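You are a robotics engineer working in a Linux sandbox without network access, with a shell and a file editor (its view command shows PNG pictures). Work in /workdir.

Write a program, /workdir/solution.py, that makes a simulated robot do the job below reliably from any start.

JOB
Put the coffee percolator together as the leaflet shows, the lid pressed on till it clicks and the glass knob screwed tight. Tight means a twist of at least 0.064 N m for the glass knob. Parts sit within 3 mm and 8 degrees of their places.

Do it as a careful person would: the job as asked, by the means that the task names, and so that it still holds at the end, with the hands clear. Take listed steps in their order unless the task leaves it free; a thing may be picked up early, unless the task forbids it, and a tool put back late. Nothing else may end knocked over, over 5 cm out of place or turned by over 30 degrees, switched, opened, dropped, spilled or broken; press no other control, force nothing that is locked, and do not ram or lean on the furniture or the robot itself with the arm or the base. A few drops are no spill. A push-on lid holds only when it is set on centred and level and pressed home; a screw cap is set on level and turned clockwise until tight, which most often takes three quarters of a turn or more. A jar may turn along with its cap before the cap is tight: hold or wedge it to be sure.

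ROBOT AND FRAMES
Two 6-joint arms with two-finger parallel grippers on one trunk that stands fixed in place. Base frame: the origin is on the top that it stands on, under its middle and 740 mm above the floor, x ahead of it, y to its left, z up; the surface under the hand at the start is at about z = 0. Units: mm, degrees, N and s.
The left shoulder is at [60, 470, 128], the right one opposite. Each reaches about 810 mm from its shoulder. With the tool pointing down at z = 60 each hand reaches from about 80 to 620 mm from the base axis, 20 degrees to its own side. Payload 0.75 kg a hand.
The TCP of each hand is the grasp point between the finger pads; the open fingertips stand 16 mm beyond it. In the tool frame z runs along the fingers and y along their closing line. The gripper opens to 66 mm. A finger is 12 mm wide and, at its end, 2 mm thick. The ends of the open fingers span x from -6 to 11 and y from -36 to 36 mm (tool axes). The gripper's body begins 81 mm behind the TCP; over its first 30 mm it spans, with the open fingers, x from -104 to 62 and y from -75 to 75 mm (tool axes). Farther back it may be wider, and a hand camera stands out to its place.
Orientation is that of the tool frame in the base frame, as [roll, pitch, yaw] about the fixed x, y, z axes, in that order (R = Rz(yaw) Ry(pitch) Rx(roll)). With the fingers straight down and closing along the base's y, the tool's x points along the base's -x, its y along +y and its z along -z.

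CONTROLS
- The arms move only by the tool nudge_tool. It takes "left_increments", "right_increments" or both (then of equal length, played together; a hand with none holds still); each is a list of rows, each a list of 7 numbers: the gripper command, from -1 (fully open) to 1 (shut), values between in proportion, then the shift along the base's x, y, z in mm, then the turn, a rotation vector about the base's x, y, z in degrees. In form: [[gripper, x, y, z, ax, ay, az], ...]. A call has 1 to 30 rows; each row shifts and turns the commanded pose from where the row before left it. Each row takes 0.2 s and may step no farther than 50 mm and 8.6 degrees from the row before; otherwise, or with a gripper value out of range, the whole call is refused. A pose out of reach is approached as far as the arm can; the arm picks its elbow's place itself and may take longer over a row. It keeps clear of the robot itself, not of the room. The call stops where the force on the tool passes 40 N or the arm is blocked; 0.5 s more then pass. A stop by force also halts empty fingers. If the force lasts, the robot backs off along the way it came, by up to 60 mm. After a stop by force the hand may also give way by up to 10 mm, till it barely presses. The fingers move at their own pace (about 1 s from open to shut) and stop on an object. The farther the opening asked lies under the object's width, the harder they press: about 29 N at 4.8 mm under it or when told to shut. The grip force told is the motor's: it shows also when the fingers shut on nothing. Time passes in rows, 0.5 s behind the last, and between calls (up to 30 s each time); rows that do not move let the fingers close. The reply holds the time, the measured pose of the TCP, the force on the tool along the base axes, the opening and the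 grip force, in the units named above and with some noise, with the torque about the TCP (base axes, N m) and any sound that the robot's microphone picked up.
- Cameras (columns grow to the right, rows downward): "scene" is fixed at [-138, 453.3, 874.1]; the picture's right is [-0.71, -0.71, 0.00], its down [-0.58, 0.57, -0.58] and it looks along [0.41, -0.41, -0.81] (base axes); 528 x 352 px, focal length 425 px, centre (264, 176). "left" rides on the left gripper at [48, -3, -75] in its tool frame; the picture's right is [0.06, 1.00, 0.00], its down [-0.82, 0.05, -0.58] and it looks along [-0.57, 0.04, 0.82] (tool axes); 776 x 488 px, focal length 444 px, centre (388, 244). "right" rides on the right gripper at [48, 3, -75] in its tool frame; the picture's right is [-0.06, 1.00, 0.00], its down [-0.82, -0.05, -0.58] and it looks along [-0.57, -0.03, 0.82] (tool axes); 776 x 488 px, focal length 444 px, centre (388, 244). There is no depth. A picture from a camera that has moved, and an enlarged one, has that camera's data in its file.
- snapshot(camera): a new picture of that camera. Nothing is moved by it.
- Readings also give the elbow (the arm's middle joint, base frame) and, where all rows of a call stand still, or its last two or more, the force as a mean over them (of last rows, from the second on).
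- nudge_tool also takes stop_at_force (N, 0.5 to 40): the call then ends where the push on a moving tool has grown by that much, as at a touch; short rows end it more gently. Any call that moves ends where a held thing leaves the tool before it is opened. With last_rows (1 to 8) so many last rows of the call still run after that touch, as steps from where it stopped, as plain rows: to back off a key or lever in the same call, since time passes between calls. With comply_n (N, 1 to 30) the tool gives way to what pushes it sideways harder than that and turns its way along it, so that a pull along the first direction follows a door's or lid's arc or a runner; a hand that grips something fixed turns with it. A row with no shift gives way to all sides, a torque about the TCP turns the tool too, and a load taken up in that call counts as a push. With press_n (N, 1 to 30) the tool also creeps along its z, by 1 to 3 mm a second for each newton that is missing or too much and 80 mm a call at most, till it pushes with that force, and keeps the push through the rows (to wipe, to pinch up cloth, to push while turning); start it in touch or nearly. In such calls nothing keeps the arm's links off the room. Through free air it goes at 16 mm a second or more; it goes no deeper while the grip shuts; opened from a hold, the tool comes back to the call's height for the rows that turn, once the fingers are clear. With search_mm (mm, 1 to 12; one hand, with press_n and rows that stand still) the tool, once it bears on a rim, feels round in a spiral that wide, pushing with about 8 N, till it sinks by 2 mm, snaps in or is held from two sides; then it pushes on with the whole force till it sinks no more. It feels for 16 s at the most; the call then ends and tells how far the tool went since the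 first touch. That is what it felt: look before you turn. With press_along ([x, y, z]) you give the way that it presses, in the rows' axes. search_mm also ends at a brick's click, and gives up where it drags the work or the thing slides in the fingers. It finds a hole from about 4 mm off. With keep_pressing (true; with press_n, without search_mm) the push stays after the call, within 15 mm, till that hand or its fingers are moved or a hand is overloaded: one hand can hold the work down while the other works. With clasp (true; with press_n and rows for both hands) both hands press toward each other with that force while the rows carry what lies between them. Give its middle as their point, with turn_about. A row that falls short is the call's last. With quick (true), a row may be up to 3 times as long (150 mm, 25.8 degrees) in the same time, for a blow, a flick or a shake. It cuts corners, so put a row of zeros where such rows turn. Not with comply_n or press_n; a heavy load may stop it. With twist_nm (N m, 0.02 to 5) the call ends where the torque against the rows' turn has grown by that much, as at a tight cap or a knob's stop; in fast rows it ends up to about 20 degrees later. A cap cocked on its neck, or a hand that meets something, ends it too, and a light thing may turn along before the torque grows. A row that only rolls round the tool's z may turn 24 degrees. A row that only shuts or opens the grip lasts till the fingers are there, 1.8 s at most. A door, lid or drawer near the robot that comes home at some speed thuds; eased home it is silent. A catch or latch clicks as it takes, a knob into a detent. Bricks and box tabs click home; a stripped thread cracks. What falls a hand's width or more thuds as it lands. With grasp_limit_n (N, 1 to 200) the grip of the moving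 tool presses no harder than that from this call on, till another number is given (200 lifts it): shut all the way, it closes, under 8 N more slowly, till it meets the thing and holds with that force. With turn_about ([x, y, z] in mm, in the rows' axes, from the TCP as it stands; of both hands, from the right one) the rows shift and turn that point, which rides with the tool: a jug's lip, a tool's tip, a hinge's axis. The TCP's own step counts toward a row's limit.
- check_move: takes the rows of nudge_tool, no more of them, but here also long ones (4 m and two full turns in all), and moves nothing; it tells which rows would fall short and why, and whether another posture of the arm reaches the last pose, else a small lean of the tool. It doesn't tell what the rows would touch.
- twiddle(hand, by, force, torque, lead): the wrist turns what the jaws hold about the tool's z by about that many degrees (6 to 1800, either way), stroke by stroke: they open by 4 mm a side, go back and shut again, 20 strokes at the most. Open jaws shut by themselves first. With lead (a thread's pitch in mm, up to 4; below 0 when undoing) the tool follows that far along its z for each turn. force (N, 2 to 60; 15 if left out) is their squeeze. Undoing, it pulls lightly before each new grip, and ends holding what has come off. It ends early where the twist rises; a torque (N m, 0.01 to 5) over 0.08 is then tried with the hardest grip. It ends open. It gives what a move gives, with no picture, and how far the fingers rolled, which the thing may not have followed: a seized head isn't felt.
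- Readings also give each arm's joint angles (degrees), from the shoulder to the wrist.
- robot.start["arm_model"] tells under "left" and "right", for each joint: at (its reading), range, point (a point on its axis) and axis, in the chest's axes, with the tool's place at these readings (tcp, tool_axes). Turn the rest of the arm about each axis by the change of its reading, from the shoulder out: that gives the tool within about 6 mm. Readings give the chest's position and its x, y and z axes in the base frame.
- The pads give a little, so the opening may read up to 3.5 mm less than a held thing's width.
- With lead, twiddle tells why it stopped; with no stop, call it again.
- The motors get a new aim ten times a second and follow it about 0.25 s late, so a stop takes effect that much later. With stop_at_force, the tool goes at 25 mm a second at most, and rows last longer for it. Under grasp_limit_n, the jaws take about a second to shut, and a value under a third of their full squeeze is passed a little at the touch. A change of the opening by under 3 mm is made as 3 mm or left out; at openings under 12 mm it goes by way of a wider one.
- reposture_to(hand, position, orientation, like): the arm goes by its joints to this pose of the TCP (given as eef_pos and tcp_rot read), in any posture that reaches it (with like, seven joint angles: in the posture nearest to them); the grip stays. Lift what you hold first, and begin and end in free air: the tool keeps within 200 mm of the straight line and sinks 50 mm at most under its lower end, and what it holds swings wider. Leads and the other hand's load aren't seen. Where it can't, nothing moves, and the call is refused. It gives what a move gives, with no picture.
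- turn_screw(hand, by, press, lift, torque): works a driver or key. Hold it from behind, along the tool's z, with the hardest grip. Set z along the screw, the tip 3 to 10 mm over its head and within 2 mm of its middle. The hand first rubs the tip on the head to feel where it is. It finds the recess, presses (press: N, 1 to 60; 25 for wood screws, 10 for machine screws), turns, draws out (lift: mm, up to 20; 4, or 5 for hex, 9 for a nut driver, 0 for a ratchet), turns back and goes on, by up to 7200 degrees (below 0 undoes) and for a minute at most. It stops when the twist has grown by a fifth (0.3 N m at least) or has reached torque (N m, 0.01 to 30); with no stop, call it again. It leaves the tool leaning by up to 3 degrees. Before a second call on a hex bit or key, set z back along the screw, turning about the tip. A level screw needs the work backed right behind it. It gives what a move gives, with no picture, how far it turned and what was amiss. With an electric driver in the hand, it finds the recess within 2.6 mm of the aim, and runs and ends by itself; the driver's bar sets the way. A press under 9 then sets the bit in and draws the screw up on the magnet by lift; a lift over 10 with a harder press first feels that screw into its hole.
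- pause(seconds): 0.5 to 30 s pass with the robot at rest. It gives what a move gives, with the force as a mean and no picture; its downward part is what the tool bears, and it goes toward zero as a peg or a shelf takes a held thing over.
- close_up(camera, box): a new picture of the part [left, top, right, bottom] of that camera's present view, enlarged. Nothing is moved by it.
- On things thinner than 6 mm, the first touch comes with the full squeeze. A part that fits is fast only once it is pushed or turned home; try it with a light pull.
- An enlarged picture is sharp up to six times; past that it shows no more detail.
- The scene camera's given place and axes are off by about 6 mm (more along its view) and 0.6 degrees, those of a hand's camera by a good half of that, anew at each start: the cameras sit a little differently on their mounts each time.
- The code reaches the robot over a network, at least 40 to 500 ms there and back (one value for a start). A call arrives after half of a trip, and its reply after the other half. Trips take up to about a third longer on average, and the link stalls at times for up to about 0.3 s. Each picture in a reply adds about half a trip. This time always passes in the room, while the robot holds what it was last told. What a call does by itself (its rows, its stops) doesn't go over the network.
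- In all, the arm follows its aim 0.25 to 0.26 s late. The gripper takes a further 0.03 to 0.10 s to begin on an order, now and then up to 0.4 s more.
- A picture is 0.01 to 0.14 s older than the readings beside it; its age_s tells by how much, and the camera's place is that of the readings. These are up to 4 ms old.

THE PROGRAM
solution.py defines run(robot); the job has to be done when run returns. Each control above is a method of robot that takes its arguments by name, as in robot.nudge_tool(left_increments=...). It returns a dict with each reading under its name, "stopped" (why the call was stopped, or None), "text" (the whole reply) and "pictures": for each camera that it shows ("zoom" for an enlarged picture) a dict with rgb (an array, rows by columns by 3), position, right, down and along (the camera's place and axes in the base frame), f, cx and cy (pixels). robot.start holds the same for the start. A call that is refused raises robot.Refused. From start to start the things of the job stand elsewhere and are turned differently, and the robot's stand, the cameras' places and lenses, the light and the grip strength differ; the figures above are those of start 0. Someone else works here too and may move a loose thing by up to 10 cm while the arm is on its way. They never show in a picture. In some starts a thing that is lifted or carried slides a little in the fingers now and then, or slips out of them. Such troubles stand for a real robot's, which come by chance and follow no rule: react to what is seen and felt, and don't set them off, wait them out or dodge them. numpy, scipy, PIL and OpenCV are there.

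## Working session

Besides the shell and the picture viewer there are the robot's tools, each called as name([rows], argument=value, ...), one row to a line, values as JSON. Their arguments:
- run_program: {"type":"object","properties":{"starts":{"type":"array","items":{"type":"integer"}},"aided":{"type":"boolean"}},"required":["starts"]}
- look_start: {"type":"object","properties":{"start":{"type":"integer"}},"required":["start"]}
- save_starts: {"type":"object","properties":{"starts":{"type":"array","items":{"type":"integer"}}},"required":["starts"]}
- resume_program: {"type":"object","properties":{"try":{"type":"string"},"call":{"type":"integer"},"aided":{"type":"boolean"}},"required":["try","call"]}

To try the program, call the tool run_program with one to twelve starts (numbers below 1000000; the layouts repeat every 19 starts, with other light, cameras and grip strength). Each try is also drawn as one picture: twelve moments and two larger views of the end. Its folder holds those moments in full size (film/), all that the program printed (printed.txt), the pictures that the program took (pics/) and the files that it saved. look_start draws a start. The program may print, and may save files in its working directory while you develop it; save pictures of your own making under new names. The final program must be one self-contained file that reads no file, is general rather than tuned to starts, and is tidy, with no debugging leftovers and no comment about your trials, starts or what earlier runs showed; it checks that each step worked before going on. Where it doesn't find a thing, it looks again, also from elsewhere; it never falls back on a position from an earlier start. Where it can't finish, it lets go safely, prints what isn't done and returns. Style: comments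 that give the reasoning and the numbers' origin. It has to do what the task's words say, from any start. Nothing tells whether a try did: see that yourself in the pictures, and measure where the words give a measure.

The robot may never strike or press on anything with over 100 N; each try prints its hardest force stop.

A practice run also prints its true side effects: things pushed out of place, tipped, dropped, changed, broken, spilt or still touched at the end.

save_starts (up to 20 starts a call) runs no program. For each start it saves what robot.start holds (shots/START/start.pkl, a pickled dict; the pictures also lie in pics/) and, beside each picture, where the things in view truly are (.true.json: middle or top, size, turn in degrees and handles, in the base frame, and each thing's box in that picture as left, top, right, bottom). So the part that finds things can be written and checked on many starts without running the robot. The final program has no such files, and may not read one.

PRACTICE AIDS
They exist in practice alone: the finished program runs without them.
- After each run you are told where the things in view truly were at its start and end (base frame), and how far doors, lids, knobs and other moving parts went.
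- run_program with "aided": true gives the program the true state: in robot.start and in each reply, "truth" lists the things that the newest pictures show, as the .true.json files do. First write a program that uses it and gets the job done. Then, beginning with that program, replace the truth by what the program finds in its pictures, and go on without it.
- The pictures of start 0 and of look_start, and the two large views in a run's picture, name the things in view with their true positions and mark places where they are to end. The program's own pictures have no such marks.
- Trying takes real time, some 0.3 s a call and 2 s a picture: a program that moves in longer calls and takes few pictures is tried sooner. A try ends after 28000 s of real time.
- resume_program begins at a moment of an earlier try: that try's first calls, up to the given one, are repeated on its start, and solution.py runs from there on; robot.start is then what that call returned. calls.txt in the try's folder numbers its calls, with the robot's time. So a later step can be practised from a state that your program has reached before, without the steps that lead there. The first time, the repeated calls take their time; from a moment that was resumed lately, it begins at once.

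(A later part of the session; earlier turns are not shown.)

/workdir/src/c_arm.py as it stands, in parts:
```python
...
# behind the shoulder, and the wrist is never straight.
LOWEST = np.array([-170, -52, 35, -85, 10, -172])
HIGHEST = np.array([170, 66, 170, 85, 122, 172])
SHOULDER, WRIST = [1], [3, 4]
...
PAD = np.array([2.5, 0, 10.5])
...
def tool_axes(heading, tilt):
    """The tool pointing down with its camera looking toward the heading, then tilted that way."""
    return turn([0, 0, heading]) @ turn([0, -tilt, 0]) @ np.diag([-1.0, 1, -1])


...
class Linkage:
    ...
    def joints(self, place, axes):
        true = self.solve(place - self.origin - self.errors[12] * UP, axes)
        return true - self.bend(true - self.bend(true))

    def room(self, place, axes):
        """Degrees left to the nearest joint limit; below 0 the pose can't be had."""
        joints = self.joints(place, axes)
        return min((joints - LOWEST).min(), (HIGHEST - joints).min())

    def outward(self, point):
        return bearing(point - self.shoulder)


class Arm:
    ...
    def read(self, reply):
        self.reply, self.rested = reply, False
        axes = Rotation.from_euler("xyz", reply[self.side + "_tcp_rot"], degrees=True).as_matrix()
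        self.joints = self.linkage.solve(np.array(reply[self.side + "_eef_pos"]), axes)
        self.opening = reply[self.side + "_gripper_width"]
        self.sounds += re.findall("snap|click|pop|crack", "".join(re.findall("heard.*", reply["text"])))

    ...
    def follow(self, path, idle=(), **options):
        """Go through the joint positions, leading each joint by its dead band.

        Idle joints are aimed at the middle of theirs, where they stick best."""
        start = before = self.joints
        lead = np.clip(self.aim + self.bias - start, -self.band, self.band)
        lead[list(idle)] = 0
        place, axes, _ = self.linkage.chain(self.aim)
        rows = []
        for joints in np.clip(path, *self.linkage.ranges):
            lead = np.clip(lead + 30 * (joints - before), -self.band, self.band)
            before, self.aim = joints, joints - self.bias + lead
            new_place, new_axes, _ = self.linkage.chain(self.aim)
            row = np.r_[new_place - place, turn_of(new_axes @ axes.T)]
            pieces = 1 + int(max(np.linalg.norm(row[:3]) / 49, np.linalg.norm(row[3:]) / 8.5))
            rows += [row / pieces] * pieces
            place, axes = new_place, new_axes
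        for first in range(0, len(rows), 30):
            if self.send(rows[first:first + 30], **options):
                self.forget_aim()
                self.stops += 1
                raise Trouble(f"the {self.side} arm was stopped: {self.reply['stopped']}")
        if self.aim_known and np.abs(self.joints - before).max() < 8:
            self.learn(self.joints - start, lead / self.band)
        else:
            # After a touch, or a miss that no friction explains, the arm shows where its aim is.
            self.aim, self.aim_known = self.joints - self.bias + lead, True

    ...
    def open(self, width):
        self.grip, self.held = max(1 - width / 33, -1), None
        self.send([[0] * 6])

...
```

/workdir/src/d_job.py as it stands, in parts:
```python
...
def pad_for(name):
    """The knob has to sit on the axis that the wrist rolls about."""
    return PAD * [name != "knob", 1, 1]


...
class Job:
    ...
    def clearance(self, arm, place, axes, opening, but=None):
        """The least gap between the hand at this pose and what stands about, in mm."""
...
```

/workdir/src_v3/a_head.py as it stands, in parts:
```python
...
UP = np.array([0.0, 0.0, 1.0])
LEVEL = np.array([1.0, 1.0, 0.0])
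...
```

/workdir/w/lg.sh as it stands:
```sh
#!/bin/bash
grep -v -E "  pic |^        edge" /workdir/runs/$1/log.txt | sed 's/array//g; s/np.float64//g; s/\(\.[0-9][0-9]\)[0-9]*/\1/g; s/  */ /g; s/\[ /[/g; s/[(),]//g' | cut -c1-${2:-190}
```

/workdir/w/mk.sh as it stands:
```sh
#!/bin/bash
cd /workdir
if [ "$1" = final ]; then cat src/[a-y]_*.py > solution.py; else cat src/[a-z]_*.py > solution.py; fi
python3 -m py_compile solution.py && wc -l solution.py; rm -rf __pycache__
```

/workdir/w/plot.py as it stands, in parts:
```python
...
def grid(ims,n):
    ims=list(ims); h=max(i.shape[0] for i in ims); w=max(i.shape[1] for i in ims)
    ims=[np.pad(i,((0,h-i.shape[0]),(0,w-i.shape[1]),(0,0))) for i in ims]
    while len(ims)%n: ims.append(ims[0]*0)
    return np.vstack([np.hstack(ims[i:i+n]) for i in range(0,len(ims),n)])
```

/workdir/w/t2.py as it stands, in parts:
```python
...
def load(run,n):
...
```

View /workdir/runs/023_start22/film.png

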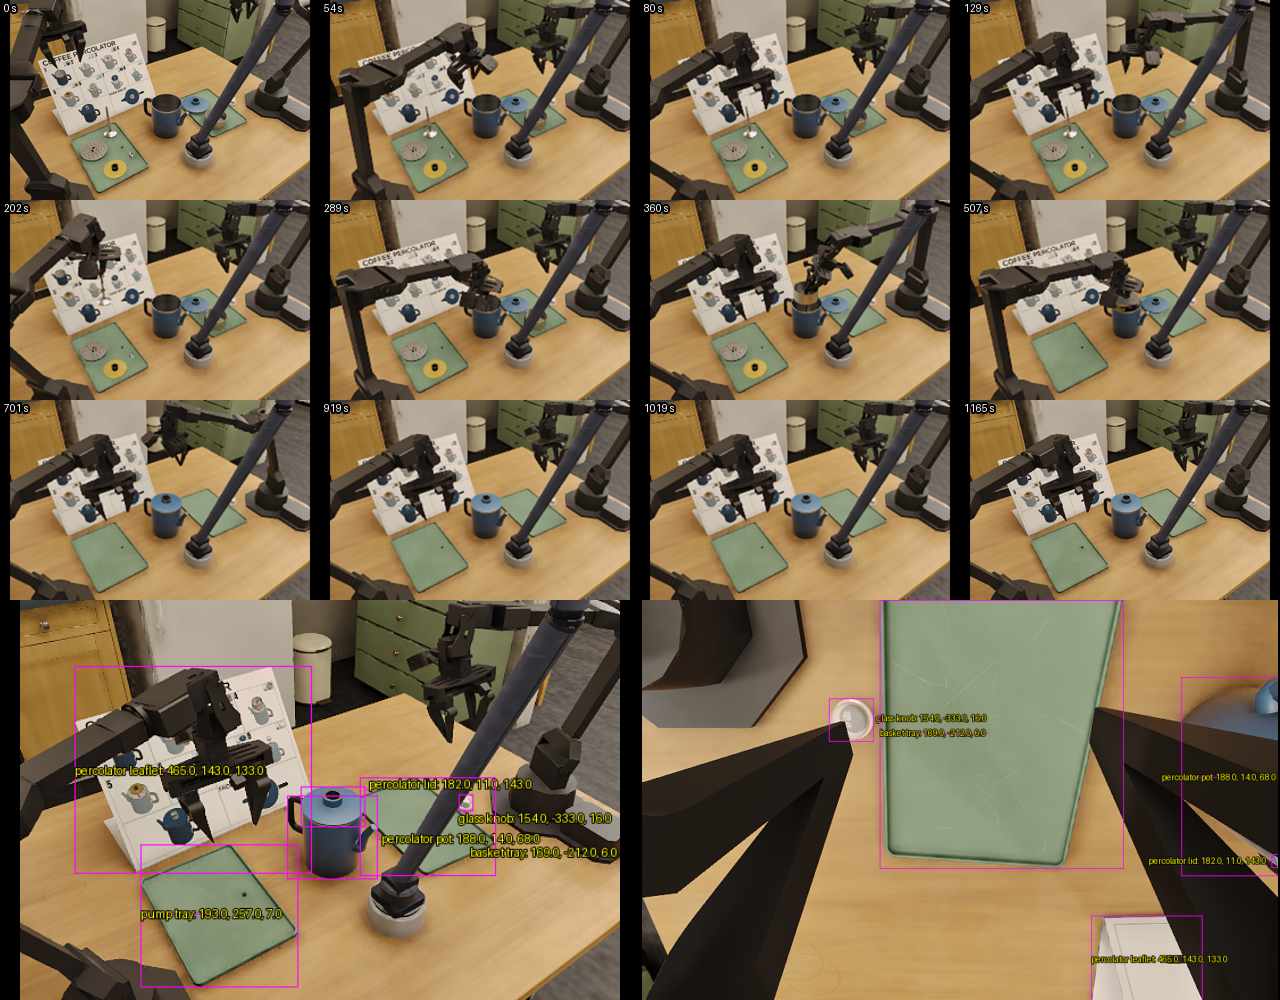

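```bash
cd /workdir && cat w/lib.py | head -40; cat > w/st.py <<'EOF'
# load a dumped job state offline
import sys,glob,pickle,os
import numpy as np
src=''.join(open(f).read() for f in sorted(glob.glob('/workdir/src/[a-y]_*.py')))
exec(src)
np.set_printoptions(precision=1,suppress=True,linewidth=170)
def unplain(x, robot=None):
    if isinstance(x, tuple) and len(x) == 3 and isinstance(x[0], str) and x[0] == "__nt": return globals()[x[1]](*[unplain(v, robot) for v in x[2]])
    if isinstance(x, tuple) and len(x) == 3 and isinstance(x[0], str) and x[0] == "__ob":
        o = object.__new__(globals()[x[1]]); o.__dict__.update({k: unplain(v, robot) for k, v in x[2].items()}); o.robot = robot; return o
    if isinstance(x, (list, tuple)): return type(x)(unplain(v, robot) for v in x)
    if isinstance(x, dict): return {k: unplain(v, robot) for k, v in x.items()} if "rgb" not in x else dict(x, rgb=np.zeros(x["rgb"], "u1"))
    return x
def state(run,call):
    return unplain(pickle.load(open(sorted(glob.glob('/workdir/runs/%s/s%04d_*.pkl'%(run,call)))[0],'rb')))
EOF
cat > w/t8.py <<'EOF'
exec(open('/workdir/w/st.py').read())
job=state('023_start22',355); L,R=job.arms
print(R.linkage.ranges, R.linkage.errors)
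th=job.lying['knob']; grip=th.foot+18.5*UP
for h in (0,60,100,141):
  for aside in (-90,0,90):
    ax=tool_axes(R.linkage.outward(grip)+aside,0); t=grip+h*UP-ax@pad_for('knob')
    print(h,aside,R.linkage.joints(t,ax),R.linkage.room(t,ax), job.clearance(R,t,ax,58,'knob'))
for d in (100,120,140,160,180):
  for h in (20,100,160,240):
    g=R.linkage.shoulder*LEVEL+[d,0,h]; ax=tool_axes(0,0); print(d,h,R.linkage.joints(g-ax@PAD,ax))
EOF
python3 w/t8.py
```

```text
import pickle,glob,sys,time
sys.path.insert(0,'/workdir/w')
for f in sorted(glob.glob('/workdir/src/[a-y]_*.py')): exec(compile(open(f).read(),f,'exec'))
from plot import *
np.set_printoptions(precision=2,suppress=True,linewidth=170)
NAMES={'percolator pot':'pot','pump stem':'stem','coil spring':'spring','coffee basket':'basket','mesh filter':'filter','water spreader':'spreader','percolator lid':'lid','glass knob':'knob'}
def draw(pic,items,mask=True):
    d=pic.rgb.astype('u1').copy()
    if mask:
        cs,_=cv2.findContours(pic.free,cv2.RETR_LIST,cv2.CHAIN_APPROX_SIMPLE); cv2.drawContours(d,cs,-1,(255,0,255),1)
    for edges,s in items:
        for p in pic.project(outline(edges,s.foot,s.axis,pic.position)[0]):
            if abs(p).max()<5000: cv2.circle(d,(int((p[0]-.5)*16),int((p[1]-.5)*16)),14,(255,0,0),-1,cv2.LINE_AA,4)
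    return d[...,::-1].copy()
def rawpic(raw,p,R,w):
    pic=Picture(raw,np.array(raw['position']),np.array([raw['right'],raw['down'],raw['along']]).T)
    for s in (-1,1): pic.hide(p+finger_corners(w,s,2.5)@R.T)
    return pic
def unplain(x, robot=None):
    if isinstance(x, tuple) and len(x) == 3 and isinstance(x[0], str) and x[0] == "__nt": return globals()[x[1]](*[unplain(v, robot) for v in x[2]])
    if isinstance(x, tuple) and len(x) == 3 and isinstance(x[0], str) and x[0] == "__ob":
        o = object.__new__(globals()[x[1]]); o.__dict__.update({k: unplain(v, robot) for k, v in x[2].items()}); o.robot = robot; return o
    if isinstance(x, (list, tuple)): return type(x)(unplain(v, robot) for v in x)
    if isinstance(x, dict): return {k: unplain(v, robot) for k, v in x.items()} if "rgb" not in x else dict(x, rgb=np.zeros(x["rgb"], "u1"))
    return x
def state(run,i=0): return unplain(pickle.load(open(sorted(glob.glob('/workdir/runs/%s/s0*.pkl'%run))[i],'rb')))
[[-173. -102.    4. -173. -103. -173.]
 [ 173.   68.  176.  173.  124.  173.]] [ 0.3  0.1 -3.8 -3.  -0.6  0.2 -0.1  0.  -0.1  0.   0.1 -0.  -0.4]
0 -90 [ 50.7 -38.1 168.7   3.8  52.   86.5] 1.3426456815194854 11.932173609063682
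0 0 [ 50.7 -38.1 168.7   3.8  52.   -3.5] 1.3426456815194854 24.932173609063696
0 90 [ 50.7 -38.1 168.7   3.8  52.  -93.5] 1.342645681519457 11.932173609063682
60 -90 [ 50.7 -47.1 161.2   3.8  68.6  86.5] 4.85853026705729 11.932173609063682
60 0 [ 50.7 -47.1 161.2   3.8  68.6  -3.5] 4.85853026705729 24.932173609063696
60 90 [ 50.7 -47.1 161.2   3.8  68.6 -93.5] 4.85853026705729 11.932173609063682
100 -90 [ 50.7 -50.5 155.1   3.8  78.1  86.5] 1.5074488948277391 22.677317899317643
100 0 [ 50.7 -50.5 155.1   3.8  78.1  -3.5] 1.5074488948277391 24.932173609063696
100 90 [ 50.7 -50.5 155.1   3.8  78.1 -93.5] 1.5074488948277391 22.677317899317643
141 -90 [ 50.7 -52.2 148.1   3.8  86.8  86.5] -0.20767844277302316 33.60704283221661
141 0 [ 50.7 -52.2 148.1   3.8  86.8  -3.5] -0.20767844277302316 63.67731789931764
141 90 [ 50.7 -52.2 148.1   3.8  86.8 -93.5] -0.20767844277302316 33.60704283221662
100 20 [ -0.6 -51.8 177.3   3.8  57.2  -0. ]
100 100 [ -0.6 -62.4 165.1   3.8  80.   -0. ]
100 160 [ -0.6 -64.2 154.2   3.8  92.6  -0. ]
100 240 [ -0.6 -62.2 138.    3.8 106.9  -0. ]
120 20 [ -0.5 -46.  174.2   3.8  54.4   0.1]
120 100 [ -0.5 -57.1 162.8   3.8  77.    0.1]
120 160 [ -0.5 -59.5 152.3   3.8  90.    0.1]
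120 240 [ -0.5 -58.3 136.3   3.8 104.6   0.1]
140 20 [ -0.4 -40.9 171.    3.8  52.6   0.1]
140 100 [ -0.4 -52.1 160.2   3.8  74.5   0.1]
140 160 [ -0.4 -55.  150.1   3.8  87.6   0.1]
140 240 [ -0.4 -54.4 134.4   3.8 102.7   0.1]
160 20 [ -0.4 -36.3 167.6   3.8  51.3   0.2]
160 100 [ -0.4 -47.3 157.4   3.8  72.6   0.2]
160 160 [ -0.4 -50.7 147.6   3.8  85.7   0.2]
160 240 [ -0.4 -50.6 132.2   3.8 101.    0.2]
180 20 [ -0.3 -32.1 164.1   3.8  50.6   0.2]
180 100 [ -0.3 -42.9 154.4   3.8  71.1   0.2]
180 160 [ -0.3 -46.4 144.9   3.8  84.1   0.2]
180 240 [ -0.3 -46.7 129.8   3.8  99.6   0.2]
```

```bash
cd /workdir && python3 - <<'EOF'
p='src/c_arm.py'; s=open(p).read()
s=s.replace("LOWEST = np.array([-170, -52, 35, -85, 10, -172])\nHIGHEST = np.array([170, 66, 170, 85, 122, 172])","LOWEST = np.array([-170, -62, 35, -85, 10, -172])\nHIGHEST = np.array([170, 66, 175, 85, 122, 172])")
s=s.replace("self.stops += 1","self.stops += \"left the tool\" not in self.reply[\"stopped\"]")
open(p,'w').write(s)
EOF
w/mk.sh
```

```text
1349 solution.py
```

run_program(starts=[30,31,32,33,34,35,36,37,38,39,40,41])

```text
start 30: the program ran to its end; ended at 825 s after 509 calls; force stops 0; side effects: none; picture: runs/024_start30/film.png
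truly, at the start (base frame, mm): percolator pot middle [176.0, -34.0, 68.0], turned -51.0 degrees; pump stem middle [280.0, 140.0, 73.0], turned -90.0 degrees; coil spring middle [148.0, 134.0, 13.0], turned 119.0 degrees; coffee basket middle [122.0, -238.0, 26.0], turned -90.0 degrees; mesh filter middle [120.0, 222.0, 13.0], turned -90.0 degrees; water spreader middle [230.0, 228.0, 15.0], turned -90.0 degrees; percolator lid middle [261.0, -249.0, 21.0], turned -177.0 degrees; glass knob middle [196.0, -387.0, 16.0], turned 126.0 degrees; percolator leaflet middle [457.0, -16.0, 133.0], turned -88.0 degrees; pump tray middle [195.0, 190.0, 7.0], turned -90.0 degrees; basket tray middle [195.0, -270.0, 6.0], turned -90.0 degrees
truly, at the end (base frame, mm): percolator pot middle [177.0, -33.0, 68.0], turned -51.0 degrees; pump stem middle [173.0, -28.0, 72.0], turned -113.0 degrees; coffee basket middle [174.0, -28.0, 93.0], turned -179.0 degrees; water spreader middle [174.0, -28.0, 119.0], turned -173.0 degrees; percolator lid middle [173.0, -28.0, 143.0], turned -148.0 degrees; glass knob middle [173.0, -28.0, 169.0], turned 164.0 degrees; pump tray middle [195.0, 190.0, 7.0], turned -90.0 degrees; basket tray middle [195.0, -270.0, 6.0], turned -90.0 degrees; percolator leaflet middle [457.0, -16.0, 133.0], turned -88.0 degrees
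With the spring: the spring is not where it was.
The percolator is put together, the lid clicked home and the knob tight.

start 31: the program ran to its end; ended at 2117 s after 956 calls; force stops 0; side effects: none; picture: runs/024_start31/film.png
truly, at the start (base frame, mm): percolator pot middle [153.0, 17.0, 68.0], turned 98.0 degrees; pump stem middle [238.0, 189.0, 73.0], turned -92.0 degrees; coil spring middle [174.0, 183.0, 13.0], turned -12.0 degrees; coffee basket middle [67.0, -193.0, 26.0], turned -87.0 degrees; mesh filter middle [75.0, 286.0, 13.0], turned -126.0 degrees; water spreader middle [191.0, 278.0, 15.0], turned -92.0 degrees; percolator lid middle [212.0, -226.0, 21.0], turned -70.0 degrees; glass knob middle [57.0, -293.0, 21.0], turned 30.0 degrees; pump tray middle [155.0, 242.0, 7.0], turned -92.0 degrees; percolator leaflet middle [424.0, 3.0, 133.0], turned -91.0 degrees; basket tray middle [142.0, -221.0, 6.0], turned -87.0 degrees
truly, at the end (base frame, mm): percolator pot middle [156.0, 19.0, 68.0], turned 103.0 degrees; percolator lid middle [158.0, 12.0, 143.0], turned -43.0 degrees; glass knob middle [57.0, -293.0, 21.0], turned 30.0 degrees; percolator leaflet middle [480.0, -3.0, 133.0], turned -84.0 degrees; pump tray middle [155.0, 242.0, 7.0], turned -92.0 degrees; basket tray middle [142.0, -221.0, 6.0], turned -87.0 degrees
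With the stem: the stem doesn't go in.
With the stem: the stem doesn't go in.
With the filter: the filter is not where it was.
With the knob: the knob is not to be found.
With the knob: the knob is not where it was.
With the knob: the knob is out of reach.
With the knob: the knob is not where it was.
With the knob: the knob is out of reach.
With the knob: the knob is out of reach.
With the knob: the knob is out of reach.
With the knob: the knob is out of reach.
With the knob: the knob is not where it was.
With the knob: the knob is not where it was.
With the knob: the knob is not where it was.
With the knob: the knob is not where it was.
Not done, since the knob could not be fitted.  Still to be fitted: knob.

start 32: the program ran to its end; ended at 832 s after 470 calls; force stops 0; side effects: none; picture: runs/024_start32/film.png
truly, at the start (base frame, mm): percolator pot middle [230.0, 22.0, 68.0], turned 26.0 degrees; pump stem middle [330.0, 190.0, 73.0], turned -90.0 degrees; coil spring middle [208.0, 198.0, 13.0], turned -76.0 degrees; coffee basket middle [160.0, -223.0, 26.0], turned 93.0 degrees; mesh filter middle [170.0, 272.0, 13.0], turned -90.0 degrees; water spreader middle [280.0, 278.0, 15.0], turned -90.0 degrees; percolator lid middle [306.0, -226.0, 21.0], turned -103.0 degrees; glass knob middle [283.0, -335.0, 18.0], turned -166.0 degrees; basket tray middle [245.0, -213.0, 6.0], turned -103.0 degrees; percolator leaflet middle [531.0, 76.0, 133.0], turned -86.0 degrees; pump tray middle [245.0, 240.0, 7.0], turned -90.0 degrees
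truly, at the end (base frame, mm): percolator pot middle [227.0, 25.0, 68.0], turned 19.0 degrees; pump stem middle [221.0, 23.0, 72.0], turned -120.0 degrees; coffee basket middle [221.0, 23.0, 93.0], turned -16.0 degrees; water spreader middle [221.0, 23.0, 119.0], turned -80.0 degrees; percolator lid middle [220.0, 23.0, 143.0], turned -83.0 degrees; glass knob middle [220.0, 23.0, 169.0], turned 15.0 degrees; pump tray middle [245.0, 240.0, 7.0], turned -90.0 degrees; basket tray middle [245.0, -213.0, 6.0], turned -103.0 degrees
The percolator is put together, the lid clicked home and the knob tight.

start 33: the program ran to its end; ended at 1226 s after 548 calls; force stops 0; side effects: none; picture: runs/024_start33/film.png
truly, at the start (base frame, mm): percolator pot middle [210.0, -47.0, 68.0], turned -23.0 degrees; pump stem middle [283.0, 167.0, 73.0], turned -74.0 degrees; coil spring middle [119.0, 125.0, 13.0], turned -75.0 degrees; coffee basket middle [122.0, -238.0, 26.0], turned -90.0 degrees; mesh filter middle [92.0, 212.0, 13.0], turned 14.0 degrees; water spreader middle [211.0, 238.0, 15.0], turned -74.0 degrees; percolator lid middle [274.0, -252.0, 21.0], turned -10.0 degrees; glass knob middle [145.0, -332.0, 21.0], turned 11.0 degrees; percolator leaflet middle [466.0, -40.0, 133.0], turned -87.0 degrees; pump tray middle [188.0, 192.0, 7.0], turned -74.0 degrees; basket tray middle [195.0, -270.0, 6.0], turned -90.0 degrees
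truly, at the end (base frame, mm): percolator pot middle [207.0, -46.0, 68.0], turned -29.0 degrees; pump stem middle [201.0, -43.0, 72.0], turned -103.0 degrees; coffee basket middle [201.0, -44.0, 93.0], turned -11.0 degrees; water spreader middle [201.0, -44.0, 119.0], turned 8.0 degrees; percolator lid middle [201.0, -43.0, 143.0], turned 22.0 degrees; glass knob middle [201.0, -43.0, 169.0], turned 12.0 degrees; basket tray middle [195.0, -270.0, 6.0], turned -90.0 degrees; pump tray middle [188.0, 192.0, 7.0], turned -74.0 degrees; percolator leaflet middle [466.0, -40.0, 133.0], turned -87.0 degrees
With the spring: the spring is not where it was.
With the lid: the place for the lid is not where it was.
With the lid: the place for the lid is not where it was.
With the lid: the place for the lid is not where it was.
The percolator is put together, the lid clicked home and the knob tight.

start 34: the program ran to its end; ended at 935 s after 495 calls; force stops 0; side effects: none; picture: runs/024_start34/film.png
truly, at the start (base frame, mm): percolator pot middle [281.0, -35.0, 68.0], turned -119.0 degrees; pump stem middle [381.0, 167.0, 73.0], turned -87.0 degrees; coil spring middle [193.0, 176.0, 13.0], turned 15.0 degrees; coffee basket middle [238.0, -237.0, 26.0], turned -91.0 degrees; mesh filter middle [218.0, 241.0, 13.0], turned -87.0 degrees; water spreader middle [327.0, 253.0, 15.0], turned -87.0 degrees; percolator lid middle [372.0, -271.0, 21.0], turned -91.0 degrees; glass knob middle [378.0, -382.0, 18.0], turned -156.0 degrees; percolator leaflet middle [562.0, -78.0, 133.0], turned -89.0 degrees; pump tray middle [294.0, 213.0, 7.0], turned -87.0 degrees; basket tray middle [310.0, -270.0, 6.0], turned -91.0 degrees
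truly, at the end (base frame, mm): percolator pot middle [282.0, -32.0, 68.0], turned -122.0 degrees; pump stem middle [286.0, -27.0, 72.0], turned -107.0 degrees; coffee basket middle [287.0, -27.0, 93.0], turned 166.0 degrees; water spreader middle [287.0, -27.0, 119.0], turned 139.0 degrees; percolator lid middle [286.0, -26.0, 143.0], turned -63.0 degrees; glass knob middle [286.0, -26.0, 169.0], turned 32.0 degrees; pump tray middle [294.0, 213.0, 7.0], turned -87.0 degrees; basket tray middle [310.0, -270.0, 6.0], turned -91.0 degrees
With the basket: the basket is not where it was.
The percolator is put together, the lid clicked home and the knob tight.

start 35: the program ran to its end; ended at 711 s after 445 calls; force stops 0; side effects: none; picture: runs/024_start35/film.png
truly, at the start (base frame, mm): percolator pot middle [227.0, 14.0, 68.0], turned -151.0 degrees; pump stem middle [326.0, 198.0, 73.0], turned -98.0 degrees; coil spring middle [158.0, 203.0, 13.0], turned -102.0 degrees; coffee basket middle [141.0, -232.0, 26.0], turned 32.0 degrees; mesh filter middle [178.0, 301.0, 13.0], turned -98.0 degrees; water spreader middle [288.0, 292.0, 15.0], turned -98.0 degrees; percolator lid middle [276.0, -214.0, 21.0], turned -91.0 degrees; glass knob middle [199.0, -339.0, 16.0], turned 34.0 degrees; percolator leaflet middle [535.0, 42.0, 133.0], turned -84.0 degrees; basket tray middle [214.0, -213.0, 6.0], turned -91.0 degrees; pump tray middle [248.0, 259.0, 7.0], turned -98.0 degrees
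truly, at the end (base frame, mm): percolator pot middle [226.0, 16.0, 68.0], turned -154.0 degrees; pump stem middle [232.0, 17.0, 72.0], turned -126.0 degrees; coffee basket middle [232.0, 17.0, 93.0], turned -63.0 degrees; water spreader middle [231.0, 17.0, 119.0], turned -87.0 degrees; percolator lid middle [231.0, 19.0, 143.0], turned 165.0 degrees; glass knob middle [231.0, 19.0, 169.0], turned 130.0 degrees; basket tray middle [214.0, -213.0, 6.0], turned -91.0 degrees; pump tray middle [248.0, 259.0, 7.0], turned -98.0 degrees
The percolator is put together, the lid clicked home and the knob tight.

start 36: the program ran to its end; ended at 946 s after 510 calls; force stops 0; side effects: none; picture: runs/024_start36/film.png
truly, at the start (base frame, mm): percolator pot middle [255.0, 7.0, 68.0], turned -55.0 degrees; pump stem middle [333.0, 214.0, 73.0], turned -98.0 degrees; coil spring middle [159.0, 247.0, 13.0], turned -35.0 degrees; coffee basket middle [189.0, -199.0, 26.0], turned -90.0 degrees; mesh filter middle [187.0, 318.0, 13.0], turned -98.0 degrees; water spreader middle [296.0, 308.0, 15.0], turned -98.0 degrees; percolator lid middle [324.0, -233.0, 21.0], turned -90.0 degrees; glass knob middle [179.0, -306.0, 21.0], turned -162.0 degrees; pump tray middle [256.0, 276.0, 7.0], turned -98.0 degrees; basket tray middle [262.0, -232.0, 6.0], turned -90.0 degrees; percolator leaflet middle [529.0, -25.0, 133.0], turned -86.0 degrees
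truly, at the end (base frame, mm): percolator pot middle [258.0, 14.0, 68.0], turned -62.0 degrees; pump stem middle [255.0, 19.0, 72.0], turned 125.0 degrees; coffee basket middle [255.0, 19.0, 93.0], turned 158.0 degrees; water spreader middle [255.0, 19.0, 119.0], turned 98.0 degrees; percolator lid middle [254.0, 19.0, 143.0], turned -65.0 degrees; glass knob middle [254.0, 19.0, 169.0], turned -133.0 degrees; pump tray middle [256.0, 276.0, 7.0], turned -98.0 degrees; basket tray middle [262.0, -232.0, 6.0], turned -90.0 degrees
With the stem: the left arm was stopped: stopped in row 5 (left hand): the held thing left the tool; the commanded pose is now the measured one.
With the filter: the filter is not seen in the hand.
The percolator is put together, the lid clicked home and the knob tight.

start 37: the program ran to its end; ended at 1394 s after 683 calls; force stops 0; side effects: none; picture: runs/024_start37/film.png
truly, at the start (base frame, mm): percolator pot middle [266.0, -58.0, 68.0], turned -20.0 degrees; pump stem middle [387.0, 179.0, 73.0], turned -96.0 degrees; coil spring middle [215.0, 187.0, 13.0], turned 5.0 degrees; coffee basket middle [198.0, -263.0, 26.0], turned 19.0 degrees; mesh filter middle [236.0, 254.0, 13.0], turned 69.0 degrees; water spreader middle [347.0, 272.0, 15.0], turned -96.0 degrees; percolator lid middle [353.0, -265.0, 21.0], turned 73.0 degrees; glass knob middle [329.0, -381.0, 18.0], turned -171.0 degrees; pump tray middle [308.0, 238.0, 7.0], turned -96.0 degrees; basket tray middle [278.0, -267.0, 6.0], turned -93.0 degrees; percolator leaflet middle [578.0, -59.0, 133.0], turned -91.0 degrees
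truly, at the end (base frame, mm): percolator pot middle [266.0, -58.0, 68.0], turned -20.0 degrees; pump stem middle [261.0, -57.0, 72.0], turned -128.0 degrees; coffee basket middle [261.0, -57.0, 93.0], turned -79.0 degrees; mesh filter middle [261.0, -57.0, 83.0], turned 166.0 degrees; water spreader middle [260.0, -57.0, 119.0], turned -14.0 degrees; percolator lid middle [365.0, -257.0, 24.0], turned 63.0 degrees; glass knob middle [329.0, -381.0, 18.0], turned -171.0 degrees; basket tray middle [278.0, -267.0, 6.0], turned -93.0 degrees; percolator leaflet middle [578.0, -59.0, 133.0], turned -91.0 degrees; pump tray middle [308.0, 238.0, 7.0], turned -96.0 degrees
With the spreader: the spreader is not where it was.
With the lid: the place for the lid is not where it was.
With the lid: the place for the lid is not where it was.
With the lid: the place for the lid is not where it was.
With the lid: the place for the lid is not where it was.
With the lid: the right arm was stopped: stopped in row 10 (right hand): the held thing left the tool; the commanded pose is now the measured one.
With the lid: the place for the lid is not where it was.
With the lid: the place for the lid is not where it was.
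With the lid: the place for the lid is not where it was.
With the lid: the place for the lid is not where it was.
With the lid: the place for the lid is not where it was.
With the lid: the place for the lid is not where it was.
With the lid: the place for the lid is not where it was.
Not done, since the lid could not be fitted.  Still to be fitted: lid, knob.

start 38: the program ran to its end; ended at 904 s after 499 calls; force stops 0; side effects: none; picture: runs/024_start38/film.png
truly, at the start (base frame, mm): percolator pot middle [200.0, 15.0, 68.0], turned -92.0 degrees; pump stem middle [349.0, 201.0, 73.0], turned -91.0 degrees; coil spring middle [294.0, 213.0, 13.0], turned 109.0 degrees; coffee basket middle [169.0, -176.0, 26.0], turned -34.0 degrees; mesh filter middle [184.0, 244.0, 13.0], turned -84.0 degrees; water spreader middle [300.0, 289.0, 15.0], turned -91.0 degrees; percolator lid middle [307.0, -220.0, 21.0], turned -90.0 degrees; glass knob middle [174.0, -338.0, 16.0], turned -144.0 degrees; pump tray middle [264.0, 252.0, 7.0], turned -91.0 degrees; percolator leaflet middle [531.0, 12.0, 133.0], turned -94.0 degrees; basket tray middle [245.0, -220.0, 6.0], turned -90.0 degrees
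truly, at the end (base frame, mm): percolator pot middle [198.0, 19.0, 68.0], turned -95.0 degrees; coffee basket middle [199.0, 26.0, 93.0], turned -121.0 degrees; water spreader middle [199.0, 26.0, 119.0], turned 141.0 degrees; percolator lid middle [199.0, 26.0, 143.0], turned 174.0 degrees; glass knob middle [199.0, 26.0, 169.0], turned -128.0 degrees; basket tray middle [245.0, -220.0, 6.0], turned -90.0 degrees; pump tray middle [264.0, 252.0, 7.0], turned -91.0 degrees
With the lid: the lid is not where it was.
With the lid: the place for the lid is not where it was.
The percolator is put together, the lid clicked home and the knob tight.

start 39: the program ran to its end; ended at 1222 s after 640 calls; force stops 0; side effects: none; picture: runs/024_start39/film.png
truly, at the start (base frame, mm): percolator pot middle [229.0, -33.0, 68.0], turned -33.0 degrees; pump stem middle [339.0, 175.0, 73.0], turned -85.0 degrees; coil spring middle [162.0, 127.0, 13.0], turned -2.0 degrees; coffee basket middle [172.0, -238.0, 26.0], turned -90.0 degrees; mesh filter middle [156.0, 250.0, 13.0], turned -158.0 degrees; water spreader middle [281.0, 258.0, 15.0], turned -85.0 degrees; percolator lid middle [319.0, -235.0, 21.0], turned 47.0 degrees; pump tray middle [250.0, 217.0, 7.0], turned -85.0 degrees; percolator leaflet middle [523.0, -54.0, 133.0], turned -92.0 degrees; basket tray middle [245.0, -270.0, 6.0], turned -90.0 degrees
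truly, at the end (base frame, mm): percolator pot middle [229.0, -33.0, 68.0], turned -33.0 degrees; pump stem middle [223.0, -31.0, 72.0], turned -107.0 degrees; coil spring middle [223.0, -31.0, 64.0], turned -27.0 degrees; coffee basket middle [223.0, -30.0, 93.0], turned 170.0 degrees; water spreader middle [224.0, -31.0, 119.0], turned 129.0 degrees; percolator lid middle [325.0, -230.0, 21.0], turned 41.0 degrees; basket tray middle [245.0, -270.0, 6.0], turned -90.0 degrees; pump tray middle [252.0, 213.0, 7.0], turned -83.0 degrees; percolator leaflet middle [523.0, -54.0, 133.0], turned -92.0 degrees
With the lid: the place for the lid is not where it was.
With the lid: the place for the lid is not where it was.
With the lid: the right arm was stopped: stopped in row 7 (right hand): the held thing left the tool; the commanded pose is now the measured one.
With the lid: the place for the lid is not where it was.
With the lid: the place for the lid is not where it was.
With the lid: the place for the lid is not where it was.
With the lid: the place for the lid is not where it was.
With the lid: the place for the lid is not where it was.
With the lid: the place for the lid is not where it was.
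With the lid: the place for the lid is not where it was.
With the lid: the place for the lid is not where it was.
With the lid: the place for the lid is not where it was.
Not done, since the lid could not be fitted.  Still to be fitted: lid, knob.

start 40: the program ran to its end; ended at 876 s after 461 calls; force stops 0; side effects: none; picture: runs/024_start40/film.png
truly, at the start (base frame, mm): percolator pot middle [274.0, -51.0, 68.0], turned 32.0 degrees; pump stem middle [393.0, 167.0, 73.0], turned -95.0 degrees; coffee basket middle [187.0, -266.0, 26.0], turned -82.0 degrees; mesh filter middle [240.0, 262.0, 13.0], turned -95.0 degrees; water spreader middle [350.0, 259.0, 15.0], turned -95.0 degrees; percolator lid middle [325.0, -278.0, 21.0], turned -82.0 degrees; glass knob middle [220.0, -345.0, 21.0], turned -148.0 degrees; pump tray middle [312.0, 224.0, 7.0], turned -95.0 degrees; percolator leaflet middle [577.0, -54.0, 133.0], turned -87.0 degrees; basket tray middle [264.0, -287.0, 6.0], turned -82.0 degrees
truly, at the end (base frame, mm): percolator pot middle [272.0, -49.0, 68.0], turned 28.0 degrees; pump stem middle [267.0, -52.0, 72.0], turned -133.0 degrees; coffee basket middle [267.0, -52.0, 93.0], turned 176.0 degrees; water spreader middle [267.0, -52.0, 119.0], turned 108.0 degrees; percolator lid middle [266.0, -52.0, 143.0], turned 166.0 degrees; glass knob middle [266.0, -52.0, 169.0], turned -117.0 degrees; basket tray middle [264.0, -287.0, 6.0], turned -82.0 degrees; pump tray middle [312.0, 224.0, 7.0], turned -95.0 degrees
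The percolator is put together, the lid clicked home and the knob tight.

start 41: the program ran to its end; ended at 805 s after 470 calls; force stops 0; side effects: none; picture: runs/024_start41/film.png
truly, at the start (base frame, mm): percolator pot middle [189.0, 12.0, 68.0], turned 23.0 degrees; pump stem middle [278.0, 207.0, 73.0], turned -90.0 degrees; coil spring middle [132.0, 195.0, 13.0], turned 25.0 degrees; coffee basket middle [98.0, -175.0, 26.0], turned -94.0 degrees; mesh filter middle [115.0, 267.0, 13.0], turned 171.0 degrees; water spreader middle [228.0, 295.0, 15.0], turned -90.0 degrees; percolator lid middle [228.0, -180.0, 21.0], turned -80.0 degrees; glass knob middle [154.0, -333.0, 16.0], turned 143.0 degrees; percolator leaflet middle [465.0, 143.0, 133.0], turned -87.0 degrees; pump tray middle [193.0, 257.0, 7.0], turned -90.0 degrees; basket tray middle [169.0, -212.0, 6.0], turned -94.0 degrees
truly, at the end (base frame, mm): percolator pot middle [187.0, 15.0, 68.0], turned 19.0 degrees; coffee basket middle [180.0, 13.0, 93.0], turned 155.0 degrees; water spreader middle [181.0, 12.0, 119.0], turned 118.0 degrees; percolator lid middle [181.0, 13.0, 143.0], turned -68.0 degrees; glass knob middle [181.0, 13.0, 169.0], turned 139.0 degrees; basket tray middle [169.0, -212.0, 6.0], turned -94.0 degrees; pump tray middle [193.0, 257.0, 7.0], turned -90.0 degrees; percolator leaflet middle [465.0, 143.0, 133.0], turned -87.0 degrees
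With the basket: the basket is not where it was.
The percolator is put together, the lid clicked home and the knob tight.
```

```bash
cd /workdir; for r in 37 39 33 38; do echo "#### $r"; grep -n -m1 -B4 -A12 "== put lid" runs/024_start$r/log.txt | sed 's/array//g; s/np.float64//g; s/\(\.[0-9][0-9]\)[0-9]*/\1/g; s/  */ /g' | cut -c1-170 | tail -13; done
```

```text
#### 37
256:== put lid call 361 t 671.2 706.1 cpu 43
257- edge [1, 3, 4] [-0.14 -0.88 -2.17] -> [0.4 0.01 1.04] dq [ 0.04 0.41 -0.07 -0.09 0.38 -0.24]
258- sight lid (([262.18, -54.35, 152.15]), ([ 0.1 , -0.03, -0.12]), ([0.04, 0.04]), 0.81) pad [262.11 -54.88 176.81] w 34.9
259- pic 66 r put lid 0.81/0.64
260- pic 67 r put lid 0.39/1.00
261-!! put lid the place for the lid is not where it was
262-== recover lid call 368 t 671.2 716.4 cpu 43
263- pot [261.75 -55.98 0.5 ] tip [ 0.42 -0.55 140. ]
264- pic 68 l recover lid 0.98/0.66 1.00/1.00
265-== put lid call 374 t 737.8 723.1 cpu 44
266- edge [1, 3, 4] [-2.41 1.59 -3.37] -> [0.69 0.2 0.91] dq [ 0.03 0.56 -0.02 0.83 0.15 -0.12]
267- sight lid (([262.01, -55.75, 151.3 ]), ([-0.03, -0. , 0.1 ]), ([0.28, 0.22]), 0.82) pad [262.06 -56.2 175.97] w 34.9
268- pic 69 r put lid 0.82/0.64
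#### 39
230:== put lid call 322 t 556.6 589.0 cpu 42
231- sight lid (([225.02, -28.67, 152.96]), ([-0.01, 0.2 , 0.22]), ([0.44, 0.77]), 0.93) pad [225.21 -28.65 177.57] w 34.6
232- pic 60 r put lid 0.93/0.62
233- pic 61 r put lid 0.30/1.00
234-!! put lid the place for the lid is not where it was
235-== recover lid call 327 t 556.6 595.9 cpu 42
236- pot [224.55 -28.81 0.1 ] tip [ -0.05 -0.84 140. ]
237- pic 62 l recover lid 1.00/0.63 1.00/1.00
238-== put lid call 333 t 615.7 602.1 cpu 42
239- edge [1, 3, 4] [-0.61 1.08 2.48] -> [ 0.43 -1.42 -0.35] dq [ 0.03 -0.29 0.04 0.47 -0.55 0.08]
240- sight lid (([224.1 , -27.31, 152.35]), ([-0.02, 0.09, 0. ]), ([ 0.5 , -0.42]), 0.94) pad [224.31 -27.79 176.96] w 34.6
241- pic 63 r put lid 0.94/0.62
242- pic 64 r put lid 0.33/1.00
#### 33
243:== put lid call 357 t 766.6 800.8 cpu 44
244- sight lid (([205.36, -43.09, 153.2 ]), ([ 0.09, 0.32, -0.1 ]), ([0.42, 0.64]), 0.93) pad [205.45 -44.14 178.71] w 34.5
245- pic 62 r put lid 0.93/0.62
246- pic 63 r put lid 0.38/1.00
247-!! put lid the place for the lid is not where it was
248-== recover lid call 362 t 766.6 809.6 cpu 44
249- pot [204.01 -43.91 0.83] tip [ -0.1 -0.05 140. ]
250- pic 64 l recover lid 1.00/0.62 1.00/1.00
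251-== put lid call 368 t 832.6 817.7 cpu 44
252- sight lid (([205.39, -44.32, 151.98]), ([-0.02, 0.38, 0.1 ]), ([-0.01, -0.02]), 0.88) pad [205.28 -45.66 177.5 ] w 34.5
253- pic 65 r put lid 0.88/0.62
254- pic 66 r put lid 0.43/1.00
255-!! put lid the place for the lid is not where it was
#### 38
242:== put lid call 345 t 545.0 639.9 cpu 43
243- edge [1, 3, 4] [ 0.12 -1.41 4.51] -> [-0.91 -0.74 0.74] dq [-0.02 -0.53 0.16 -0.25 -0.13 0. ]
244- sight lid (([195.67, 24.76, 151.26]), ([-0.02, 0.01, 0. ]), ([-0.53, 0.19]), 0.84) pad [195.48 25.35 175.47] w 35.2
245- pic 63 r put lid 0.84/0.64
246- pic 64 r put lid 0.48/1.00
247-!! put lid the place for the lid is not where it was
248-== recover lid call 353 t 545.0 656.3 cpu 43
249- pot [194.27 23.57 -0. ] tip [ -0.01 0.55 140. ]
250- pic 65 l recover lid 1.00/0.61 1.00/1.00
251-== put lid call 359 t 677.2 663.5 cpu 44
252- edge [3, 4] [-2.79 1.99 0.45] -> [-1.27 -1.4 -0.62] dq [ 0.02 0.04 -0.11 0.59 -0.59 0.05]
253- sight lid (([195.44, 25.11, 152.62]), ([-0.09, 0.13, -0. ]), ([0.87, 0.08]), 0.8) pad [195.87 25.63 176.83] w 35.2
254- pic 66 r put lid 0.80/0.64
```

```bash
cd /workdir && python3 - <<'EOF'
import cv2,sys
sys.path.insert(0,'w')
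from plot import grid
fs=['37/d066','37/d067','39/d061','39/d064','33/d063','38/d064']
ims=[cv2.imread('runs/024_start%s.jpg'%f) for f in fs]
cv2.imwrite('w/a.png',grid([cv2.resize(i,None,fx=2/3,fy=2/3,interpolation=cv2.INTER_AREA) for i in ims],3))
EOF
grep -h -A3 "== put lid" runs/02[34]_*/log.txt | grep -c .; for f in runs/02[34]_*/log.txt; do echo $f $(grep "put lid [01]" $f | grep "/1.00" | awk '{print $6}' | cut -d/ -f1 | head -6); done
```

```text
209
runs/023_start22/log.txt 0.82 0.81
runs/023_start23/log.txt 0.70 0.82
runs/023_start25/log.txt 0.63 0.72
runs/023_start27/log.txt 0.55 0.69
runs/023_start28/log.txt 0.60 0.80
runs/023_start29/log.txt 0.66 0.72
runs/024_start30/log.txt 0.56 0.76
runs/024_start31/log.txt 0.64 0.70
runs/024_start32/log.txt 0.58 0.68
runs/024_start33/log.txt 0.38 0.43 0.48 0.52 0.56
runs/024_start34/log.txt 0.52 0.69
runs/024_start35/log.txt 0.58 0.78
runs/024_start36/log.txt 0.60 0.74 0.80
runs/024_start37/log.txt 0.39 0.42 0.49 0.47 0.41 0.40
runs/024_start38/log.txt 0.48 0.50 0.70 0.64
runs/024_start39/log.txt 0.30 0.33 0.28 0.29 0.36 0.36
runs/024_start40/log.txt 0.70 0.82
runs/024_start41/log.txt 0.64 0.66
```

View /workdir/w/a.png

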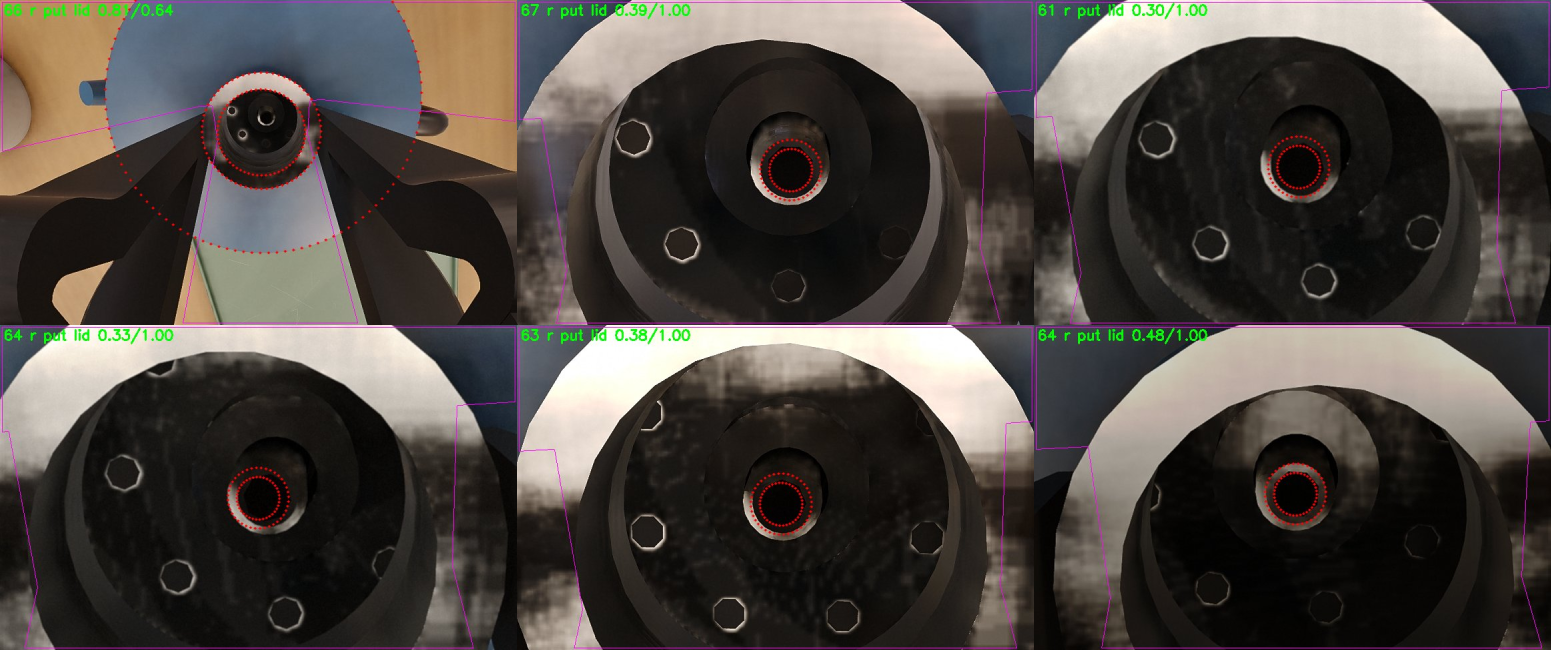

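```bash
cd /workdir && cat w/t2.py | head -40
```

```text
exec(open('/workdir/w/lib.py').read())
import json
def load(run,n):
    R=pickle.load(open('runs/%s/recs.pkl'%run,'rb')); r=[x for x in R if x['n']==n][0]
    best=None
    for f in sorted(glob.glob('runs/%s/pics/*.json'%run)):
        j=json.load(open(f))
        if 'f' in j and abs(j['f']-r['f'])<.06 and abs(j['cx']-r['c'][0])<.06 and abs(j['cy']-r['c'][1])<.06 and np.linalg.norm(np.array(j['position'])-r['pos'])<40: best=f
    j=json.load(open(best)); j['rgb']=cv2.imread(best[:-4]+'png')[...,::-1]
    pic=Picture(j,r['pos'],r['axes']); p,a=r['pose']
    for c in on_fingers(FINGER,r['w'])+on_fingers(FINGER_MOUNT,r['w']): pic.hide(p+c@a.T)
    return pic,r
if __name__=='__main__':
  for run,n in (('014_start3',20),('014_start3',11),('011_start3',30)):
    pic,r=load(run,n); g=[s for e,s in r['fits'] if e[0][0]<3.5]
    if not g: print('no',n); continue
    g=max(g,key=lambda s:s[2])
    for ro,ri in ((3,2.05),(3,2.1),(3.05,2.1),(2.95,2.1),(3,2.15)):
        s=fit(pic,[Edge(ro,0,-LIGHT),Edge(ri,0,LIGHT)],g[0],UP,1.2,.1,.1); print(n,ro,ri,s.foot,round(s.match,2),pic.scale(g[0]).round(1))
```

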